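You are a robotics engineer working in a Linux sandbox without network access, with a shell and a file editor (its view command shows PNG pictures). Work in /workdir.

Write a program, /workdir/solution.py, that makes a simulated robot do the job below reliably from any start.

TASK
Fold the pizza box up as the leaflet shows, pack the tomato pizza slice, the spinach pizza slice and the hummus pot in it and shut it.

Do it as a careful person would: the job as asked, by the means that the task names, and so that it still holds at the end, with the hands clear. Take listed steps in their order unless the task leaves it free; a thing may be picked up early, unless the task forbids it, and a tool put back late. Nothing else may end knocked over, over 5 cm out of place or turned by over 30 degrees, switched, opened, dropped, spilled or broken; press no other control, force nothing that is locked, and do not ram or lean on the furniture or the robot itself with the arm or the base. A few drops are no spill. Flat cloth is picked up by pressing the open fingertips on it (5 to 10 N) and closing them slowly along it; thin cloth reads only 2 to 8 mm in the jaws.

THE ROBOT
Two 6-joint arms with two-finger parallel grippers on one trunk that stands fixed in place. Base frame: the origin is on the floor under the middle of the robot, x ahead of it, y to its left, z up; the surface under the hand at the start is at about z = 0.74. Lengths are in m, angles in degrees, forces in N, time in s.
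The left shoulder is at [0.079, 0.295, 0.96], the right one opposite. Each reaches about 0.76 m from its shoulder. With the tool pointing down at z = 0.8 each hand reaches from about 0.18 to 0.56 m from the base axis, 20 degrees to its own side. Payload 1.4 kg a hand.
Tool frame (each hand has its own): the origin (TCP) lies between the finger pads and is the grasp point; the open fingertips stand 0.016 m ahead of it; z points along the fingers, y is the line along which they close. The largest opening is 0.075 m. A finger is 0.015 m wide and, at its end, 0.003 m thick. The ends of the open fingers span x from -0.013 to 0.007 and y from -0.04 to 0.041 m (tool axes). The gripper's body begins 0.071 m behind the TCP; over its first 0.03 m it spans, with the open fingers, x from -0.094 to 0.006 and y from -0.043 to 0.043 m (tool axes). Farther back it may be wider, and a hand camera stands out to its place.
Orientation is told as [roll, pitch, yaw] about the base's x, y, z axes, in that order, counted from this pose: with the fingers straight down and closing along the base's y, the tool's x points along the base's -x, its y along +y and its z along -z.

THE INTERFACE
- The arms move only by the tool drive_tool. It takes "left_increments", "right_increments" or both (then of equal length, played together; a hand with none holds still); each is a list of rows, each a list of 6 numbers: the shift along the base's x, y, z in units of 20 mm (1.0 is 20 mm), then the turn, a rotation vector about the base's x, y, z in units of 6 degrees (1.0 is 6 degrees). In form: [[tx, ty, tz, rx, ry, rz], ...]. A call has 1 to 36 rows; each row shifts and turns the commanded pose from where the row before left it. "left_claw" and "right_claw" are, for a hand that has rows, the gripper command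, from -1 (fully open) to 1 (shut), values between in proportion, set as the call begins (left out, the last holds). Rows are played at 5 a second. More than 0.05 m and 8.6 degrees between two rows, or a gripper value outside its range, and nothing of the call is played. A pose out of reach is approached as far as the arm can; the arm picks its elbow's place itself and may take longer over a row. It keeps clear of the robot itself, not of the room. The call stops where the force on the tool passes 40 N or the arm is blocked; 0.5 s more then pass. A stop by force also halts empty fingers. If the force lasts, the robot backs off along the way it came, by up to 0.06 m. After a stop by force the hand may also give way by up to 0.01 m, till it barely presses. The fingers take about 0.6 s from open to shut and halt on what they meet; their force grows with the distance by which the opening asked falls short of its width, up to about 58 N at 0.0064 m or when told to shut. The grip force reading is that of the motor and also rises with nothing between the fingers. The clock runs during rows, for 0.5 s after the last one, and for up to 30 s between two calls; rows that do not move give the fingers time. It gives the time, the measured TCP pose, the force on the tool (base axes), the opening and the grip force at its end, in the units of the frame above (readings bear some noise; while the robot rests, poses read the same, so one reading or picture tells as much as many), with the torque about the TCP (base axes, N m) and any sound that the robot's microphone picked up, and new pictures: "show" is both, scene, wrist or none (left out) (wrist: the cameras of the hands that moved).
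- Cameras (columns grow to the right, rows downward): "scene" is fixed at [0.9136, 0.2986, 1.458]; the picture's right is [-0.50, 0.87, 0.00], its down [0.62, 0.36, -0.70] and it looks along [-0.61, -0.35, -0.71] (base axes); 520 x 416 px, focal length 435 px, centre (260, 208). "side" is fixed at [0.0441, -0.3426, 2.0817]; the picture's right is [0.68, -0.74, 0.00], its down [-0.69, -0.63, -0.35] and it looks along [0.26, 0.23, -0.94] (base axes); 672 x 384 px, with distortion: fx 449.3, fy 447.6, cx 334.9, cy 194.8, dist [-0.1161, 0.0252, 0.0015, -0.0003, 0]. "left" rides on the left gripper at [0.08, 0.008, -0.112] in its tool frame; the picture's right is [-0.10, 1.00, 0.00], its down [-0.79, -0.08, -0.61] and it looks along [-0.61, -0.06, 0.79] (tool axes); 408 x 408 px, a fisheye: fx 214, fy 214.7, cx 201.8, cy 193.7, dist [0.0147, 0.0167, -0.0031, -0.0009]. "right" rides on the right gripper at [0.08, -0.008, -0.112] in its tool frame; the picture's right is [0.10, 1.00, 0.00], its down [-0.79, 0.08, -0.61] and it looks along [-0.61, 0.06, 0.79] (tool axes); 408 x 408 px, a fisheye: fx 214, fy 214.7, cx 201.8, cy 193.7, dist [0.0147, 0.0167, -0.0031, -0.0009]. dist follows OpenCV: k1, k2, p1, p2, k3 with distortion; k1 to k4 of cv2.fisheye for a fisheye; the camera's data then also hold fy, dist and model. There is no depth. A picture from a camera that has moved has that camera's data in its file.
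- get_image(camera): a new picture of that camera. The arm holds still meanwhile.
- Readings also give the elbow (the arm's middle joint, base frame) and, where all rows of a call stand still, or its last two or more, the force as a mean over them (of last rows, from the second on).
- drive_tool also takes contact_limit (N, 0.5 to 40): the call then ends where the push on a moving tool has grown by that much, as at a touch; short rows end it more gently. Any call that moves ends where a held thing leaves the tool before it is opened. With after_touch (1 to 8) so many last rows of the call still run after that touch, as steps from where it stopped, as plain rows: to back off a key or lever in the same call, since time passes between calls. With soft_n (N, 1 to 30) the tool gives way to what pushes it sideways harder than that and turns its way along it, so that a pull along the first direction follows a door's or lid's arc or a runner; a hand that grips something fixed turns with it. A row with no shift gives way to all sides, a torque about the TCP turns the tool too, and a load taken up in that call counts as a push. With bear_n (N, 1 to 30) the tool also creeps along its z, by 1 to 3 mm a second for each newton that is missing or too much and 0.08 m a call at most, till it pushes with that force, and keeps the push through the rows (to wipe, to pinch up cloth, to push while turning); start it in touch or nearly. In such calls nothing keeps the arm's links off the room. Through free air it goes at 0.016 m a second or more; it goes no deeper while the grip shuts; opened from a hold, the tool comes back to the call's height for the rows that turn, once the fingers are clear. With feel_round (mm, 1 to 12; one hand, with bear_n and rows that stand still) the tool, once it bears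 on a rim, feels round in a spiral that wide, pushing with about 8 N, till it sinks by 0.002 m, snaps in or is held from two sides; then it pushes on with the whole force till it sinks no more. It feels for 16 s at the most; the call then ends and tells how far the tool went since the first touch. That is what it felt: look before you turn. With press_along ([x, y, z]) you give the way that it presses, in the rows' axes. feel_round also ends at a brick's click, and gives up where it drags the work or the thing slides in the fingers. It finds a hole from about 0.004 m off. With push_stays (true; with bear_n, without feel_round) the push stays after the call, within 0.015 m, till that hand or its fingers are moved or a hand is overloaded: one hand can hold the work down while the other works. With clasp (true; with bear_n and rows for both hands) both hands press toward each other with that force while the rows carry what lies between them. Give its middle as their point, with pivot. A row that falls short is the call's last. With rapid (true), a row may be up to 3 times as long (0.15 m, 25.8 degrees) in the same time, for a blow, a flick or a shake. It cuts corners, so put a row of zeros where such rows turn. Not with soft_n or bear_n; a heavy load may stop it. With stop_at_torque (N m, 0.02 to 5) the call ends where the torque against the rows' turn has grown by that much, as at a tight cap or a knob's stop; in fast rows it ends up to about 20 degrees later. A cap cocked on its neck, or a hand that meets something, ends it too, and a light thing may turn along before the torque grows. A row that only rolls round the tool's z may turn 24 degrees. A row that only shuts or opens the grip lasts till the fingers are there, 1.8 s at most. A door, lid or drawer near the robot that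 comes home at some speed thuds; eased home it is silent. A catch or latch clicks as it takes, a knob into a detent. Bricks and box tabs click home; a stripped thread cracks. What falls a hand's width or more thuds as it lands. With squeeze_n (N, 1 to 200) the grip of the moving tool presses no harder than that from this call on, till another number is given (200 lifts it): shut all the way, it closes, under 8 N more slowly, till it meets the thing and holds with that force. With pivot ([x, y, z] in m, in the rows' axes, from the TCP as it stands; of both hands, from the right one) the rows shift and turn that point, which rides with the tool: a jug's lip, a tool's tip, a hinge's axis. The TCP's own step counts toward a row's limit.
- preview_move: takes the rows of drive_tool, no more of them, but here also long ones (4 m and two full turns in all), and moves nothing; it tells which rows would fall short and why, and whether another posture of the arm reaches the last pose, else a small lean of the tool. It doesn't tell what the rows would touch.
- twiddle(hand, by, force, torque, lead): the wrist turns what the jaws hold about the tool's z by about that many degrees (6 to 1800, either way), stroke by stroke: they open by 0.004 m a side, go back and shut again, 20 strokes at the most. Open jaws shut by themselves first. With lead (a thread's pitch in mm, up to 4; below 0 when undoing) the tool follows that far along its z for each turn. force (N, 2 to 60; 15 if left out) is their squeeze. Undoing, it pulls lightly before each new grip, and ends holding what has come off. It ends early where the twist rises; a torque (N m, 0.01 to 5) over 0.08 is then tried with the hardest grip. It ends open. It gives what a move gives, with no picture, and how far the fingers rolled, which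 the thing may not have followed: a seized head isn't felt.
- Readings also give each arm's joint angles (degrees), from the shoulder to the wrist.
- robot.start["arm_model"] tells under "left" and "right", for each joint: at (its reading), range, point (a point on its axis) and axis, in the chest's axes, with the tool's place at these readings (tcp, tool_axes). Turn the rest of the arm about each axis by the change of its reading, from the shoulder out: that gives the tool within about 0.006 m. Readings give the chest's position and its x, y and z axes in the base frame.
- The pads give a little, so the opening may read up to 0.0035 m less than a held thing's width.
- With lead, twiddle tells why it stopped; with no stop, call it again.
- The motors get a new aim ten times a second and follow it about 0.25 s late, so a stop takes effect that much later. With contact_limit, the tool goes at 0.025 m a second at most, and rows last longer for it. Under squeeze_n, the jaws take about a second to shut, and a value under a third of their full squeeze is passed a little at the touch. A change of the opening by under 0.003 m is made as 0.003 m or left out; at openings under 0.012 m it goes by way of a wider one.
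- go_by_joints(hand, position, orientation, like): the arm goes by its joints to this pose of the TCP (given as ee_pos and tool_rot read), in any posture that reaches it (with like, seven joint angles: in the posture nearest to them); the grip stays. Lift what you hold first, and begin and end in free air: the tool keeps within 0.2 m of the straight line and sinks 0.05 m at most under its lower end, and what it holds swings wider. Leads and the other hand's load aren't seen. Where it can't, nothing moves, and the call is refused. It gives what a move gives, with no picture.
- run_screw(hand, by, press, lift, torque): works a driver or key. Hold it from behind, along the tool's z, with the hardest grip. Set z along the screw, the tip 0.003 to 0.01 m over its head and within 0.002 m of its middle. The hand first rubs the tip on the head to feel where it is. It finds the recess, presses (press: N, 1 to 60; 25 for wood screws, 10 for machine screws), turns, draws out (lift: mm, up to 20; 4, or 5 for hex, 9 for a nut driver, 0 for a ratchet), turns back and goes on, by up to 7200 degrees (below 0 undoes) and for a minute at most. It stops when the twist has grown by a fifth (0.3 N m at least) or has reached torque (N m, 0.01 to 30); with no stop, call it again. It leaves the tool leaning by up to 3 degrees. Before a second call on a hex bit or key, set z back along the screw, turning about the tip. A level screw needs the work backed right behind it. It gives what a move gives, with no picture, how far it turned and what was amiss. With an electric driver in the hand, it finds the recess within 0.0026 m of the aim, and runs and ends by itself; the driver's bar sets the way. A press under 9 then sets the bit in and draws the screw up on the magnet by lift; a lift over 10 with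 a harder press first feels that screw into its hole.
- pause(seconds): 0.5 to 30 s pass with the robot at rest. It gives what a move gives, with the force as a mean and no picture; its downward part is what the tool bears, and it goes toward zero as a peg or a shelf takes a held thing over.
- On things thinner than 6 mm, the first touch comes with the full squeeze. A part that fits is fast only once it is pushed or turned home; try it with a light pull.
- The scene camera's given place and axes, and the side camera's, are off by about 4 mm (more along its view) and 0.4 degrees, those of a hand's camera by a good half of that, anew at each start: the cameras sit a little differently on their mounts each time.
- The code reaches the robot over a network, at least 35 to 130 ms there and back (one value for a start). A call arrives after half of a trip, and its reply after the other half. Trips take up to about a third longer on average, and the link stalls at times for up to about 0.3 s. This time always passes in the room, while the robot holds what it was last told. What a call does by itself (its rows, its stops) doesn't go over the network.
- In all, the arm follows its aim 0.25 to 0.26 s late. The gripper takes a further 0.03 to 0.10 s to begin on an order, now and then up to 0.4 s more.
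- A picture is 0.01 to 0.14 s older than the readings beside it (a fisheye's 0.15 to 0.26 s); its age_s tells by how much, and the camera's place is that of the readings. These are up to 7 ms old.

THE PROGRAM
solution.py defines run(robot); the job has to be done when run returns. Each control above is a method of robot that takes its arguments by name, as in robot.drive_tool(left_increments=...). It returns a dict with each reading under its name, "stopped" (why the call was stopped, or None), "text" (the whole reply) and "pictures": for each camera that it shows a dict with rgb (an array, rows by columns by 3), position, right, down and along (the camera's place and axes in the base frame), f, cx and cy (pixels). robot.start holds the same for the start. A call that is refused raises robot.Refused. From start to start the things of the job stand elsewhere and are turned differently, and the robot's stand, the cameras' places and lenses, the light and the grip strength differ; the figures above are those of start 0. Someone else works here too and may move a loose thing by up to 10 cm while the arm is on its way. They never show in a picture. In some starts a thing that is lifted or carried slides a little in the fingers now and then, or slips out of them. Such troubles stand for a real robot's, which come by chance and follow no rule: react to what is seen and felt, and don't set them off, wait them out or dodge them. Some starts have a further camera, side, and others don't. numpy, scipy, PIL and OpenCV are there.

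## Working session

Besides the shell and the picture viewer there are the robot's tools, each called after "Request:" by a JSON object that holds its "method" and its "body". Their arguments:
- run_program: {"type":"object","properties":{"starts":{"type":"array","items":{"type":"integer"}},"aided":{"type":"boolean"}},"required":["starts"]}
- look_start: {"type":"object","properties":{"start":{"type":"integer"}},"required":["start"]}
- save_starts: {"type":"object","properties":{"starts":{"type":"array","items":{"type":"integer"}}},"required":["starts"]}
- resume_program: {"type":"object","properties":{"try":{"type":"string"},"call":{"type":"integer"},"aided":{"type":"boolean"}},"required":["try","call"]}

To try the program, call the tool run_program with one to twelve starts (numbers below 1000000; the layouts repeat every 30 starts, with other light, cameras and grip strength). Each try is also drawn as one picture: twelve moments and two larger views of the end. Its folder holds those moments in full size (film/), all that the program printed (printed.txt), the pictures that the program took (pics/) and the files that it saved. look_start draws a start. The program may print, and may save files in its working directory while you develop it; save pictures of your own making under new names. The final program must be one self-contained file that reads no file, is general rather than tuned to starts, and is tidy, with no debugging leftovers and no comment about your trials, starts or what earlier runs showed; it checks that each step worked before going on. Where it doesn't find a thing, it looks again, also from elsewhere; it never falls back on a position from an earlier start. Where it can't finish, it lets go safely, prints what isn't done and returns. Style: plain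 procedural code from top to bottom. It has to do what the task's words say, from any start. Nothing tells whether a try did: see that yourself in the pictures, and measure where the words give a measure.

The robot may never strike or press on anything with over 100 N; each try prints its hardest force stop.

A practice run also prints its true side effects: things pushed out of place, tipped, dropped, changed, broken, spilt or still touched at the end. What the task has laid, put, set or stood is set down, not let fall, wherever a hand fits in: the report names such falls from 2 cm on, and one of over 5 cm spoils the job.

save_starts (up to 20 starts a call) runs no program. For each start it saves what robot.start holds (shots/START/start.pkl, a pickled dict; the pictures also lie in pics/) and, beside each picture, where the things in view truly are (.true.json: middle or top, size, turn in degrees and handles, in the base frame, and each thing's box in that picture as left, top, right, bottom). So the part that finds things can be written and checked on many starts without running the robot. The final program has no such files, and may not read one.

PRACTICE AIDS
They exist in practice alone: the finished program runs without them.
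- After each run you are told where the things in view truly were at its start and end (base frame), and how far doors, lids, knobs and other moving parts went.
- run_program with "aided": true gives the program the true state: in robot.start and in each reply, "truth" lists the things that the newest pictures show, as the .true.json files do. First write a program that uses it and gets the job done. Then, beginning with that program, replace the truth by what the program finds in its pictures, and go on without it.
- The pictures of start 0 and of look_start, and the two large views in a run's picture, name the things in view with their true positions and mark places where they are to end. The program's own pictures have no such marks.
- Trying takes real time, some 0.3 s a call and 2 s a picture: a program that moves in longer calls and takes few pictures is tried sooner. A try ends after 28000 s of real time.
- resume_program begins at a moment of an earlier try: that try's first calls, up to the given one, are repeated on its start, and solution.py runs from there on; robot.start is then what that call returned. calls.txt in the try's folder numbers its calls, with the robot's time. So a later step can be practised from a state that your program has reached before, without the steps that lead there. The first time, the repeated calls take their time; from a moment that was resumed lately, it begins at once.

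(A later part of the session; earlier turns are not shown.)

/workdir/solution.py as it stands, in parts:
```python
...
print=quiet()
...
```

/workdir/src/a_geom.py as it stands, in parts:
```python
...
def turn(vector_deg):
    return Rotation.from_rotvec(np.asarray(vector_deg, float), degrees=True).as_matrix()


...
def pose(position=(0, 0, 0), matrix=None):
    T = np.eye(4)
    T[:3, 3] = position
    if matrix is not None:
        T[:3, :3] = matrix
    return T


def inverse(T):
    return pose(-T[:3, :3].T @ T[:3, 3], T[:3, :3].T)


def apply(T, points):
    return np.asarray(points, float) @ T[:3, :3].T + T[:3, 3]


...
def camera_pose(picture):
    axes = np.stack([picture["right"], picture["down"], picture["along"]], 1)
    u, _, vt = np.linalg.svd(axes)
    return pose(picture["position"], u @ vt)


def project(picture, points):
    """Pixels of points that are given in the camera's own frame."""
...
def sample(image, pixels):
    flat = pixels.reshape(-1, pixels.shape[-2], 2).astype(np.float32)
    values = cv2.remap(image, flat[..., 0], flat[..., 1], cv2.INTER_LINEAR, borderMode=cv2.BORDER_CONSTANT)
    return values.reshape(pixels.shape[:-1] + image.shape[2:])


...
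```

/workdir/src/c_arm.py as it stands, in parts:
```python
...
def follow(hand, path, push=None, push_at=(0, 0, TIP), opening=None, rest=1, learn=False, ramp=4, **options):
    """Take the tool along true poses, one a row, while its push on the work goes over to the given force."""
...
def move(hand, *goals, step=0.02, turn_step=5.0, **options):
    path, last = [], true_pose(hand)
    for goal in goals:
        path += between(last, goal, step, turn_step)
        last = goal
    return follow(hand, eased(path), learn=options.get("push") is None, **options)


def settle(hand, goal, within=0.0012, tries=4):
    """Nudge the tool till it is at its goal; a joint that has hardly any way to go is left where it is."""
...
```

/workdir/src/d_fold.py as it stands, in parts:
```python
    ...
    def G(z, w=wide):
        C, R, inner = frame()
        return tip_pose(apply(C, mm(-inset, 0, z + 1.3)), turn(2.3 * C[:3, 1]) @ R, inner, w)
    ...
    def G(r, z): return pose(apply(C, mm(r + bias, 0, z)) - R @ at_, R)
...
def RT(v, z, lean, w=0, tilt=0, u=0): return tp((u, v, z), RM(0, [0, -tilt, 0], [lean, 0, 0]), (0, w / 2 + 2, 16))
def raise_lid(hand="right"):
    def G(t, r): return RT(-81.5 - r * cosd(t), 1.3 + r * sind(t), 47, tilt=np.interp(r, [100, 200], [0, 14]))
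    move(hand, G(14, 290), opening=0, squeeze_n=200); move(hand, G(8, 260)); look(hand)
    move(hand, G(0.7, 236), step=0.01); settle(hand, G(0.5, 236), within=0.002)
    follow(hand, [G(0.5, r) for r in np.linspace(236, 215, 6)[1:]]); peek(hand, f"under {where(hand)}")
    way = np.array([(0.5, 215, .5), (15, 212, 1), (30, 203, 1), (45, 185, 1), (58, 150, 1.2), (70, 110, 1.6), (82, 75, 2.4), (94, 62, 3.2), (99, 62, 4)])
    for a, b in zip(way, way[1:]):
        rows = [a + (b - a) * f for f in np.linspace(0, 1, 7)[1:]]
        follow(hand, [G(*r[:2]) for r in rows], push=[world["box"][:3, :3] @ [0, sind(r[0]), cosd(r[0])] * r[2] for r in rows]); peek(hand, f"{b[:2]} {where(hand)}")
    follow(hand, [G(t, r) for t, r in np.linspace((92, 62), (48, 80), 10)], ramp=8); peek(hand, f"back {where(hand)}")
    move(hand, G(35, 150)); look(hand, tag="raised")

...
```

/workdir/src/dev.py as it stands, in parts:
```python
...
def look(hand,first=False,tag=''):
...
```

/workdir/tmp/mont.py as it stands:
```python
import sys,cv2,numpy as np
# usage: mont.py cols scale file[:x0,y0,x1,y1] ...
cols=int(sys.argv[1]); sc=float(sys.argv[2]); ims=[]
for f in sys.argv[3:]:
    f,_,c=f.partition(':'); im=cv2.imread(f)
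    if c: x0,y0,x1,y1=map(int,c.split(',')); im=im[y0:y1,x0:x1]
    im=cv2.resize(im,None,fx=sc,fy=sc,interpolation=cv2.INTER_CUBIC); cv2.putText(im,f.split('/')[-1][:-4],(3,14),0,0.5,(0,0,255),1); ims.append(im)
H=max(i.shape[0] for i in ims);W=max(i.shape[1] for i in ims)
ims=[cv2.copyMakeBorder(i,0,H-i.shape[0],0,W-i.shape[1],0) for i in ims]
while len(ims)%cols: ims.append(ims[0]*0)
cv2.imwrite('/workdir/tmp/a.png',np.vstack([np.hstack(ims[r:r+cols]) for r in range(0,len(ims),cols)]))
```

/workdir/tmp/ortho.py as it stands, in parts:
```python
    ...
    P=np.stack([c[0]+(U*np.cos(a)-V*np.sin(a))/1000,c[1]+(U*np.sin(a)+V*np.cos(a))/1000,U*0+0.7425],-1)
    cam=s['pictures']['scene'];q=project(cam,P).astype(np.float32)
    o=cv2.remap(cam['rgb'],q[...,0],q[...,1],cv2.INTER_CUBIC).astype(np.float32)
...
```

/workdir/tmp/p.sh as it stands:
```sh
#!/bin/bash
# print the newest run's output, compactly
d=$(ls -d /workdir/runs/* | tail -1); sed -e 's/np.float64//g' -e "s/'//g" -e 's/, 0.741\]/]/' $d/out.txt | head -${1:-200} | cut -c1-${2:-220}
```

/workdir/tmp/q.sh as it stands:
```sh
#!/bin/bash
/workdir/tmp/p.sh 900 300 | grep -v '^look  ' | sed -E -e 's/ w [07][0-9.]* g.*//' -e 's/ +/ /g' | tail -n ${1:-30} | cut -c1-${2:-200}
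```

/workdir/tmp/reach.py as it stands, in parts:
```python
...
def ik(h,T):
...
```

Request:
{"method": "resume_program", "body": {"try": "056_start28", "call": 659, "aided": true}}

```text
start 28: the program ran to its end; ended at 946 s after 11 calls; force stops 0; side effects: pz box is still touched; picture: runs/058_start28/film.png
truly, at the start (base frame, m): pizza box middle [0.387, -0.124, 0.741], turned -176.0 degrees; tomato pizza slice middle [0.326, 0.181, 0.748], turned -153.0 degrees; pizza box inside top [0.387, -0.126, 0.743], turned -176.0 degrees; spinach pizza slice middle [0.573, 0.091, 0.748], turned 11.0 degrees; hummus pot middle [0.711, 0.115, 0.75], turned -168.0 degrees; pizza box right side middle [0.271, -0.133, 0.741], turned to 0.0 degrees (shut 90.0, open 0.0); burner body middle [0.463, 0.58, 0.788], turned -90.0 degrees; pizza box right front ear middle [0.263, -0.026, 0.741], turned to -0.0 degrees (shut 90.0, open 0.0); small flame crown middle [0.298, 0.412, 0.75], turned -90.0 degrees; pizza box front wall middle [0.379, -0.018, 0.741], turned to -0.0 degrees (shut 90.0, open 0.0); pizza box wall top middle [0.377, 0.01, 0.741], turned to -0.0 degrees (shut 90.0, open 0.0); pizza box right back ear middle [0.28, -0.238, 0.741], turned to 0.0 degrees (shut 90.0, open 0.0); pizza box back wall middle [0.395, -0.23, 0.741], turned to -0.0 degrees (shut 90.0, open 0.0); pizza box inner wall middle [0.375, 0.037, 0.741], turned to 0.0 degrees (shut 90.0, open 0.0); enamel ring middle [0.408, 0.377, 0.747], turned -90.0 degrees; small enamel disc middle [0.298, 0.34, 0.747], turned -90.0 degrees
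truly, at the end (base frame, m): pizza box middle [0.379, -0.043, 0.741], turned -172.0 degrees; tomato pizza slice middle [0.326, 0.181, 0.748], turned -153.0 degrees; pizza box inside top [0.379, -0.045, 0.743], turned -172.0 degrees; spinach pizza slice middle [0.573, 0.091, 0.748], turned 11.0 degrees; hummus pot middle [0.711, 0.115, 0.75], turned -168.0 degrees; pizza box inner wall middle [0.369, 0.031, 0.766], turned to 86.8 degrees (shut 90.0, open 0.0); pizza box front wall middle [0.368, 0.038, 0.766], turned to 89.4 degrees (shut 90.0, open 0.0); pizza box wall top middle [0.369, 0.035, 0.79], turned to 92.3 degrees (shut 90.0, open 0.0); pizza box right front ear middle [0.307, 0.026, 0.766], turned to 89.6 degrees (shut 90.0, open 0.0); pizza box right side middle [0.289, -0.056, 0.766], turned to 90.3 degrees (shut 90.0, open 0.0); pizza box left side middle [0.47, -0.031, 0.766], turned to 89.5 degrees (shut 90.0, open 0.0); pizza box lid flap middle [0.42, -0.339, 0.755], turned to 43.6 degrees (shut 90.0, open 0.0); pizza box right back ear middle [0.327, -0.133, 0.766], turned to 82.1 degrees (shut 90.0, open 0.0); pizza box left back ear middle [0.454, -0.116, 0.766], turned to 81.5 degrees (shut 90.0, open 0.0); pizza box back wall middle [0.394, -0.148, 0.742], turned to 0.2 degrees (shut 90.0, open 0.0); pizza box lid middle [0.407, -0.248, 0.742], turned to -0.2 degrees (shut 90.0, open 0.0)
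truly, parts that move: pizza box right side turns from 90 (shut) to 0 (open) degrees: 0 at the start, 0 to 90.3 on the way, 90.3 at the end; pizza box right front ear turns from 90 (shut) to 0 (open) degrees: -0 at the start, -0 to 89.6 on the way, 89.6 at the end; pizza box front wall turns from 90 (shut) to 0 (open) degrees: -0 at the start, -0 to 89.4 on the way, 89.4 at the end; pizza box wall top turns from 90 (shut) to 0 (open) degrees: -0 at the start, -0 to 92.3 on the way, 92.3 at the end; pizza box right back ear turns from 90 (shut) to 0 (open) degrees: 0 at the start, 0 to 82.2 on the way, 82.1 at the end; pizza box back wall turns from 90 (shut) to 0 (open) degrees: -0 at the start, -0 to 0.2 on the way, 0.2 at the end; pizza box inner wall turns from 90 (shut) to 0 (open) degrees: 0 at the start, 0 to 86.8 on the way, 86.8 at the end; pizza box left back ear turns from 90 (shut) to 0 (open) degrees: 81.5 at the start, 81.5 to 81.5 on the way, 81.5 at the end
```

```bash
cd /workdir; sed -i 's/s\/ w 7\[0-9.\]\* g\.\*\/\//s\/ w [07][0-9.]* g.*\/\//' tmp/q.sh; tmp/q.sh 170 130 | head -64; python3 tmp/mont.py 2 1 $(ls runs/058*/film/* | sed -n '12p'):60,0,570,400 $(ls runs/058*/pics/*left.png | tail -1)
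```

```text
look held left 46 / 68 corr [ 2.3 0.2 -0.1] tips [[1.7, 29.3, 5.5], [1.7, 29.3, 5.5]] {} [0.379, -0.043] -172.0 0 F [3.4, -1.9, 14
stopped: stopped in row 12 (right hand): the arm was blocked; the commanded pose is now the measured one []
```

View /workdir/tmp/a.png

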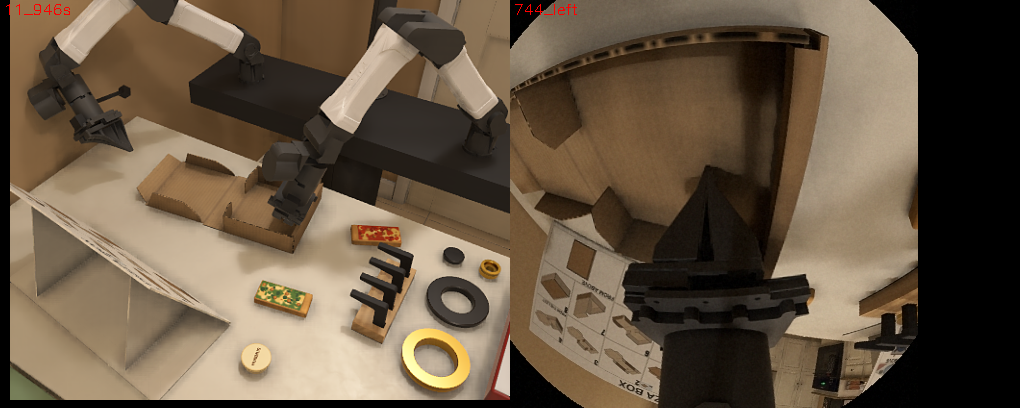

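```bash
cd /workdir/tmp; cat > t.py <<'E'
from coll import *
from d_fold import RT
world['box']=pose([0.38,-0.044,0.74],turn([0,0,8]))
for lean,tilt in((47,14),(47,0),(47,25),(40,14),(35,14),(30,14)):
  print(lean,tilt,[(lambda r: None if r is None else r[1].round(0)[[3,4,5]].tolist())(ik('right',RT(v,z,lean,tilt=tilt))) for v,z in((-363,71),(-317,3),(-296,3),(-257,103),(-160,128),(-80,63))])
E
python3 t.py; cat reach.py | head -20
```

```text
47 14 [[78.0, 46.0, -43.0], [57.0, 44.0, -36.0], [52.0, 43.0, -33.0], [58.0, 42.0, -26.0], [41.0, 42.0, -6.0], [10.0, 44.0, 12.0]]
47 0 [[105.0, 54.0, -47.0], [80.0, 51.0, -42.0], [75.0, 50.0, -39.0], [80.0, 48.0, -34.0], [66.0, 44.0, -18.0], [39.0, 43.0, -1.0]]
47 25 [[60.0, 39.0, -37.0], [37.0, 38.0, -30.0], [31.0, 38.0, -26.0], [38.0, 38.0, -18.0], [19.0, 41.0, 5.0], [-13.0, 48.0, 23.0]]
40 14 [[69.0, 50.0, -38.0], [49.0, 49.0, -32.0], [44.0, 49.0, -29.0], [53.0, 48.0, -22.0], [40.0, 49.0, -3.0], [13.0, 52.0, 13.0]]
35 14 [[64.0, 54.0, -36.0], [44.0, 53.0, -29.0], [40.0, 53.0, -26.0], [50.0, 53.0, -20.0], [40.0, 54.0, -2.0], [15.0, 57.0, 13.0]]
30 14 [[58.0, 58.0, -33.0], [39.0, 57.0, -27.0], [35.0, 57.0, -24.0], [47.0, 57.0, -18.0], [39.0, 59.0, -0.0], [17.0, 63.0, 14.0]]
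import pickle,sys,numpy as np
sys.path.insert(0,'/workdir/src')
from dev import *
class R: start=pickle.load(open('/workdir/shots/0/start.pkl','rb'))
start_arms(R)
def ik(h,T):
    a=world[h]; best=None
    az=np.degrees(np.arctan2(T[1,3]-a['points'][0][1],T[0,3]-a['points'][0][0]))
    for q6 in (-90,0,90):
        q=np.array([az*(1 if h=='right' else -1),45,90,45,90,q6]); q,ok=solve(h,T,q)
        q[5]=(q[5]+180)%360-180
        m=np.minimum(q-a['range'][:,0],a['range'][:,1]-q).min()
        if ok and (best is None or m>best[0]): best=(m,q)
    return best
if __name__=='__main__':
    print(world['left']['axes'].round(2),world['left']['range'])
    h='right'
    for yaw in (0,90,-90):
      for tilt in (-20,-10,0,10,20,30,45):
        ok=[]
```

```bash
cd /workdir/tmp; cat ortho.py | head -30; cat > t.py <<'E'
import pickle,sys,numpy as np,cv2
sys.path.insert(0,'/workdir/src')
from a_geom import *
ims=[]
for s in (28,0,1,4,13,14,22,24):
    st=pickle.load(open(f'/workdir/shots/{s}/start.pkl','rb')); p=st['pictures']['scene']
    ys=np.arange(0.5,-0.8,-0.004); xs=np.arange(0.95,0.1,-0.004)
    P=np.stack(np.broadcast_arrays(xs[:,None],ys[None,:],0.74),-1)
    im=sample(p['rgb'],project(p,apply(inverse(camera_pose(p)),P)))[...,::-1].copy()
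    for y in np.arange(-0.7,0.5,0.1): cv2.line(im,(int((0.5-y)/.004),0),(int((0.5-y)/.004),8 if abs(y+.5)>.01 else 212),(0,0,255))
    cv2.putText(im,str(s),(3,25),0,.5,(0,255,0)); ims.append(im)
cv2.imwrite('a.png',np.vstack([np.hstack(ims[:4]),np.hstack(ims[4:])]))
E
python3 t.py
```

```text
import pickle,json,cv2,numpy as np,glob
def project(cam,P):
    d=P-cam['position']; x=d@cam['right'];y=d@cam['down'];z=d@cam['along']
    m=cam.get('model')
    if m=='fisheye':
        r=np.hypot(x,y)+1e-12; th=np.arctan2(r,z); k=cam['dist']; t2=th*th
        s=th*(1+t2*(k[0]+t2*(k[1]+t2*(k[2]+t2*k[3]))))/r
        return np.stack([cam['f']*x*s+cam['cx'],cam['fy']*y*s+cam['cy']],-1)
    x=x/z;y=y/z
    if m=='radial':
        k1,k2,p1,p2,k3=cam['dist'];r2=x*x+y*y;s=1+r2*(k1+r2*(k2+r2*k3))
        x,y=x*s+2*p1*x*y+p2*(r2+2*x*x),y*s+p1*(r2+2*y*y)+2*p2*x*y
    return np.stack([cam['f']*x+cam['cx'],cam.get('fy',cam['f'])*y+cam['cy']],-1)
if __name__=='__main__':
  V,U=np.meshgrid(np.arange(-350,210,0.5),np.arange(-170,170,0.5))
  ref=None;acc=[]
  for i in [0,1,3,5,6,9]+list(range(10,30)):
    s=pickle.load(open(f'shots/{i}/start.pkl','rb'))
    b=json.load(open(f'shots/{i}/pics/000_scene.true.json'))['things'][0]
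    if b['name']!='pizza box': continue
    a=np.radians(b['yaw']-180);c=b['centre']
    P=np.stack([c[0]+(U*np.cos(a)-V*np.sin(a))/1000,c[1]+(U*np.sin(a)+V*np.cos(a))/1000,U*0+0.7425],-1)
    cam=s['pictures']['scene'];q=project(cam,P).astype(np.float32)
    o=cv2.remap(cam['rgb'],q[...,0],q[...,1],cv2.INTER_CUBIC).astype(np.float32)
    g=cv2.GaussianBlur((o[...,0]-o[...,2])/(o.sum(-1)+30),(0,0),2)
    if ref is None: ref=g
    M=np.eye(2,3,dtype=np.float32)
    mask=np.zeros(g.shape,np.uint8);mask[40:-40,30:-30]=1
    try: cc,M=cv2.findTransformECC(ref,g,M,cv2.MOTION_AFFINE,(3,60,1e-5),mask,5)
    except Exception: continue
```

View /workdir/tmp/a.png

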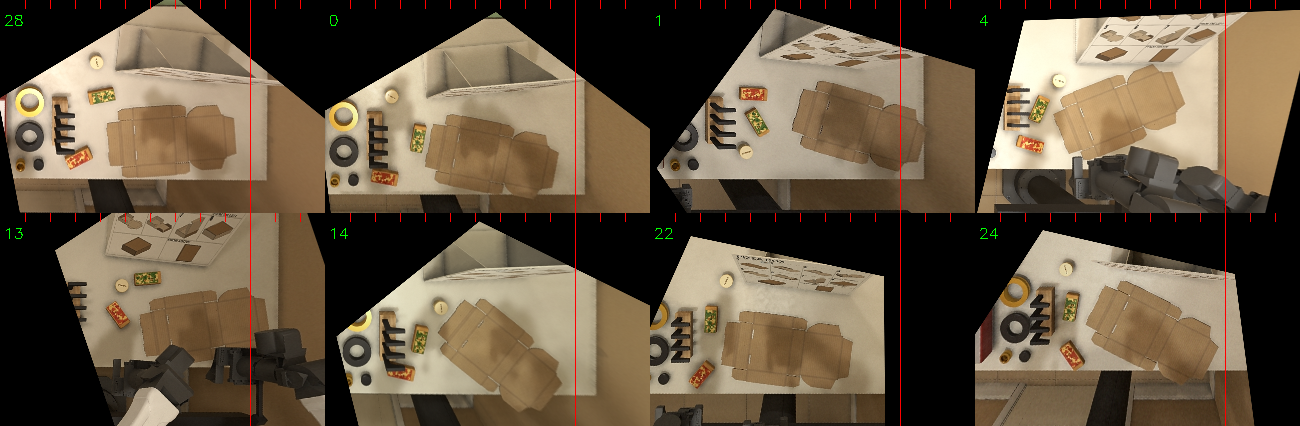

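```bash
cd /workdir/tmp; cat > t.py <<'E'
import pickle,sys,json,glob,numpy as np,cv2
ref=None
for s in range(30):
    th={}
    for f in glob.glob(f'/workdir/shots/{s}/pics/*.true.json'):
        for t in json.load(open(f))['things']: th.setdefault(t['name'],t)
    st=pickle.load(open(f'/workdir/shots/{s}/start.pkl','rb'))
    print(s,list(st['pictures'])[0:4].count('side'),np.round(st['pictures']['scene']['position'],2).tolist(),th['pizza box']['centre'][:2],(th['pizza box']['yaw'])%360-180,{k[:9]:v['centre'][:2] for k,v in th.items() if k.startswith(('burner b','enamel r','small en','leaf'))})
E
python3 t.py | sed "s/'//g"
```

```text
0 1 [0.91, 0.3, 1.46] [0.342, -0.09] -11.0 {}
1 1 [0.88, 0.63, 1.53] [0.458, -0.256] -16.0 {burner bo: [0.463, 0.58], enamel ri: [0.408, 0.377], small ena: [0.298, 0.34]}
2 1 [-0.3, 0.55, 1.42] [0.433, -0.16] 18.0 {burner bo: [0.513, 0.48], enamel ri: [0.458, 0.277]}
3 1 [0.97, 0.54, 1.4] [0.407, -0.19] -5.0 {enamel ri: [0.358, 0.377], small ena: [0.248, 0.34], burner bo: [0.413, 0.58]}
4 1 [0.5, 0.59, 1.61] [0.491, -0.015] 22.0 {small ena: [0.348, 0.44]}
5 1 [0.84, 0.45, 1.45] [0.397, -0.103] 21.0 {}
6 1 [0.99, 0.07, 1.62] [0.467, -0.195] -17.0 {small ena: [0.398, 0.29]}
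7 1 [-0.1, 0.48, 1.59] [0.459, -0.171] -20.0 {burner bo: [0.513, 0.48], enamel ri: [0.458, 0.277], small ena: [0.348, 0.24]}
8 1 [0.25, 0.63, 1.36] [0.424, -0.109] 20.0 {small ena: [0.348, 0.29]}
9 1 [0.84, 0.42, 1.34] [0.452, -0.178] -11.0 {small ena: [0.348, 0.24]}
10 1 [0.24, 1.25, 2.03] [0.498, -0.061] 5.0 {small ena: [0.398, 0.44]}
11 1 [0.92, 0.19, 1.7] [0.367, -0.184] 9.0 {small ena: [0.298, 0.34], enamel ri: [0.408, 0.377]}
12 1 [1.07, 0.2, 1.62] [0.511, -0.16] -21.0 {enamel ri: [0.408, 0.427], burner bo: [0.463, 0.63], small ena: [0.298, 0.39]}
13 1 [0.38, 0.25, 1.59] [0.488, -0.26] 9.0 {small ena: [0.398, 0.29]}
14 1 [0.97, 0.4, 1.35] [0.429, -0.143] -39.0 {}
15 1 [1.05, -0.09, 1.44] [0.363, -0.054] 15.0 {}
16 1 [0.59, 0.68, 1.46] [0.474, -0.191] -8.0 {}
17 1 [0.72, 0.32, 1.58] [0.4, -0.163] 9.0 {small ena: [0.298, 0.34]}
18 1 [0.56, 0.73, 1.37] [0.464, -0.076] -11.0 {small ena: [0.348, 0.34], enamel ri: [0.458, 0.377]}
19 1 [0.37, 0.55, 1.9] [0.503, -0.166] 0.0 {small ena: [0.398, 0.29]}
20 1 [0.9, -0.42, 1.55] [0.453, -0.101] 7.0 {small ena: [0.348, 0.39]}
21 1 [0.93, 0.05, 1.68] [0.339, -0.117] -14.0 {burner bo: [0.413, 0.58], enamel ri: [0.358, 0.377]}
22 1 [0.91, -0.07, 1.65] [0.411, 0.02] -7.0 {}
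23 1 [0.94, 0.51, 1.56] [0.428, -0.204] -24.0 {}
24 1 [1.12, -0.23, 1.5] [0.509, -0.148] -27.0 {small ena: [0.398, 0.29], enamel ri: [0.508, 0.327]}
25 1 [-0.45, 0.44, 1.54] [0.476, -0.189] -1.0 {small ena: [0.348, 0.29]}
26 1 [-0.26, 0.57, 1.97] [0.434, -0.175] -24.0 {burner bo: [0.463, 0.58], enamel ri: [0.408, 0.377], small ena: [0.298, 0.34]}
27 1 [0.63, 0.55, 1.36] [0.471, -0.19] -4.0 {small ena: [0.298, 0.34]}
28 1 [1.09, 0.36, 1.53] [0.387, -0.124] 4.0 {burner bo: [0.463, 0.58], enamel ri: [0.408, 0.377], small ena: [0.298, 0.34]}
29 1 [0.13, 0.51, 1.65] [0.452, -0.122] -24.0 {small ena: [0.348, 0.34], enamel ri: [0.458, 0.377], burner bo: [0.513, 0.58]}
```

```bash
cd /workdir; python3 - <<'E'
s=open('src/d_fold.py').read()
s=s.replace("47, tilt=np.interp(r, [100, 200], [0, 14]))","np.interp(t, [20, 55], [28, 45]), tilt=np.interp(r, [100, 200], [0, 8]))")
s=s.replace("move(hand, G(14, 290), opening=0, squeeze_n=200); move(hand, G(8, 260)); look(hand)","move(hand, G(16, 262), opening=0, squeeze_n=200); move(hand, G(11, 250)); look(hand)")
s=s.replace("move(hand, G(0.7, 236), step=0.01); settle(hand, G(0.5, 236), within=0.002)","move(hand, G(0.9, 234), step=0.01); settle(hand, G(0.7, 234), within=0.002)")
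s=s.replace("follow(hand, [G(0.5, r) for r in np.linspace(236, 215, 6)[1:]])","follow(hand, [G(0.7, r) for r in np.linspace(234, 211, 6)[1:]], push=world['box'][:3, :3] @ [0, 1.5, 0])")
s=s.replace("[(0.5, 215, .5), (15, 212, 1), (30, 203, 1),","[(0.7, 211, .5), (15, 208, 1), (30, 201, 1),")
s=s.replace("move(hand, G(35, 150))","move(hand, G(42, 130))")
open('src/d_fold.py','w').write(s)
E
```

```text
(no output)
```

Request:
{"method": "resume_program", "body": {"try": "056_start28", "call": 659, "aided": true}}

```text
start 28: the program ran to its end; ended at 1015 s after 81 calls; force stops 0; side effects: pz box lid is still touched; picture: runs/059_start28/film.png
truly, at the start (base frame, m): pizza box middle [0.387, -0.124, 0.741], turned -176.0 degrees; tomato pizza slice middle [0.326, 0.181, 0.748], turned -153.0 degrees; pizza box inside top [0.387, -0.126, 0.743], turned -176.0 degrees; spinach pizza slice middle [0.573, 0.091, 0.748], turned 11.0 degrees; hummus pot middle [0.711, 0.115, 0.75], turned -168.0 degrees; pizza box right side middle [0.271, -0.133, 0.741], turned to 0.0 degrees (shut 90.0, open 0.0); burner body middle [0.463, 0.58, 0.788], turned -90.0 degrees; pizza box right front ear middle [0.263, -0.026, 0.741], turned to -0.0 degrees (shut 90.0, open 0.0); small flame crown middle [0.298, 0.412, 0.75], turned -90.0 degrees; pizza box front wall middle [0.379, -0.018, 0.741], turned to -0.0 degrees (shut 90.0, open 0.0); pizza box wall top middle [0.377, 0.01, 0.741], turned to -0.0 degrees (shut 90.0, open 0.0); pizza box right back ear middle [0.28, -0.238, 0.741], turned to 0.0 degrees (shut 90.0, open 0.0); pizza box back wall middle [0.395, -0.23, 0.741], turned to -0.0 degrees (shut 90.0, open 0.0); pizza box inner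 wall middle [0.375, 0.037, 0.741], turned to 0.0 degrees (shut 90.0, open 0.0); enamel ring middle [0.408, 0.377, 0.747], turned -90.0 degrees; small enamel disc middle [0.298, 0.34, 0.747], turned -90.0 degrees
truly, at the end (base frame, m): pizza box middle [0.378, -0.032, 0.741], turned -173.0 degrees; tomato pizza slice middle [0.326, 0.181, 0.748], turned -153.0 degrees; pizza box inside top [0.378, -0.034, 0.743], turned -173.0 degrees; spinach pizza slice middle [0.573, 0.091, 0.748], turned 11.0 degrees; hummus pot middle [0.711, 0.115, 0.75], turned -168.0 degrees; pizza box lid middle [0.386, -0.096, 0.8], turned to 127.3 degrees (shut 90.0, open 0.0); pizza box wall top middle [0.367, 0.046, 0.79], turned to 92.2 degrees (shut 90.0, open 0.0); pizza box back wall middle [0.391, -0.136, 0.749], turned to 18.3 degrees (shut 90.0, open 0.0); pizza box front wall middle [0.367, 0.049, 0.766], turned to 89.4 degrees (shut 90.0, open 0.0); pizza box inner wall middle [0.368, 0.042, 0.766], turned to 86.9 degrees (shut 90.0, open 0.0); pizza box right lid wing middle [0.305, -0.094, 0.787], turned to 112.4 degrees (shut 90.0, open 0.0); pizza box left lid wing middle [0.465, -0.073, 0.787], turned to 108.1 degrees (shut 90.0, open 0.0); pizza box right back ear middle [0.301, -0.094, 0.766], turned to 163.7 degrees (shut 90.0, open 0.0); pizza box lid flap middle [0.375, -0.014, 0.843], turned to 34.1 degrees (shut 90.0, open 0.0); pizza box left back ear middle [0.469, -0.072, 0.766], turned to 165.8 degrees (shut 90.0, open 0.0); pizza box right side middle [0.287, -0.044, 0.766], turned to 90.2 degrees (shut 90.0, open 0.0)
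truly, parts that move: pizza box right side turns from 90 (shut) to 0 (open) degrees: 0 at the start, 0 to 90.3 on the way, 90.2 at the end; pizza box right front ear turns from 90 (shut) to 0 (open) degrees: -0 at the start, -0 to 89.6 on the way, 89.6 at the end; pizza box front wall turns from 90 (shut) to 0 (open) degrees: -0 at the start, -0 to 90.5 on the way, 89.4 at the end; pizza box wall top turns from 90 (shut) to 0 (open) degrees: -0 at the start, -0 to 92.3 on the way, 92.2 at the end; pizza box right back ear turns from 90 (shut) to 0 (open) degrees: 0 at the start, 0 to 163.7 on the way, 163.7 at the end; pizza box back wall turns from 90 (shut) to 0 (open) degrees: -0 at the start, -0 to 22.4 on the way, 18.3 at the end; pizza box inner wall turns from 90 (shut) to 0 (open) degrees: 0 at the start, 0 to 86.9 on the way, 86.9 at the end; pizza box left back ear turns from 90 (shut) to 0 (open) degrees: 81.5 at the start, 81.5 to 165.9 on the way, 165.8 at the end
```

```bash
cd /workdir; tmp/q.sh 170 130 | head -64; python3 tmp/mont.py 2 1 $(ls runs/059*/film/* | sed -n '12p'):60,0,570,400 $(ls runs/059*/pics/*left.png | tail -1)
```

```text
look held left 41 / 69 corr [ 2.1 -0.2 -0.1] tips [[0.2, 30.2, 5.4], [0.2, 30.2, 5.4]] {} [0.379, -0.043] -172.0 0 F [2.7, -1.8, 1
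under [ -0.1 -291.9 5. ] {flap: 63} [0.379, -0.043] -172.0 
[ 15. 208.] [ 1.9 -283.8 56.6] {lid: 7, flap: 55} [0.379, -0.043] -172.0 
[ 30. 201.] [ 2.2 -264.7 100.4] {lid: 14, flap: 52} [0.379, -0.043] -172.0 
[ 45. 185.] [ 2.6 -218.2 134.5] {lid: 41, flap: 44} [0.379, -0.043] -172.0 
[ 58. 150.] [ -1. -153.9 133.7] {lid: 73} [0.379, -0.043] -172.0 
[ 70. 110.] [ -0.9 -116.3 106.4] {back: 10, lid: 87} [0.379, -0.043] -172.0 
[82. 75.] [ 1.1 -90.8 79.7] {back: 22, fw: 107, lid: 98, nw: 110} [0.379, -0.043] -172.0 
[94. 62.] [ 1. -75.5 67. ] {nbe: 154, back: 21, fw: 110, lid: 116, nw: 114} [0.379, -0.043] -172.0 
[99. 62.] [ 1.3 -73.4 65.2] {nbe: 156, lid: 119} [0.379, -0.043] -172.0 
back [ 1.6 -137.7 59.2] {nbe: 90, back: 8, fw: 98, lid: 74, nw: 104} [0.379, -0.043] -172.0 
look raised right 15 / 29 corr [0. 0. 0.] tips [[1.4, -180.0, 87.8], [1.4, -180.0, 87.8]] {lid: 63, flap: 34} [0.379, -0.043] -172
saved raised at call 707
holding [-1.9 79.1 53.7] {} [0.379, -0.043] -172.0 
[-135. 102.] [ -0. -133.7 103.5] [ -0.2 -184.8 45.9] {lid: 78} [0.379, -0.043] -172.0 
[-105. 112.] [ 0.3 -102. 115.8] [ 0.1 -153. 58.2] {back: 10, fbe: 92, lid: 94} [0.379, -0.043] -172.0 
[-72. 117.] [ 0.3 -71.5 119.7] [ 0.3 -123.4 62.8] {front: 90, nbe: 131, back: 22, fbe: 137, fw: 104, lid: 96, nw: 108} [0.379, -0.
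[-48. 109.] [ -0. -48.1 108.2] [ 0.1 -103.4 54.6] {nbe: 149, back: 21, fbe: 155, fw: 108, lid: 111, nw: 113} [0.379, -0.043] -172.
[-28. 91.] [ -0.1 -32.8 88. ] [ 0. -94.1 41.4] {nbe: 162, back: 16, fbe: 165, lid: 127} [0.379, -0.043] -172.0 
[-19.5 75.5] [ 0.9 -19.4 85.1] [ 0. -82.7 41.3] {front: 89, nbe: 164, back: 18} [0.378, -0.032] -173.0 
look lowered left 30 / 53 corr [0. 0. 0.] tips [[-0.8, 125.1, 81.2], [-0.8, 125.1, 81.2]] {} [0.378, -0.032] -173.0 0 F [1.1, -1.6
saved lowered at call 740
```

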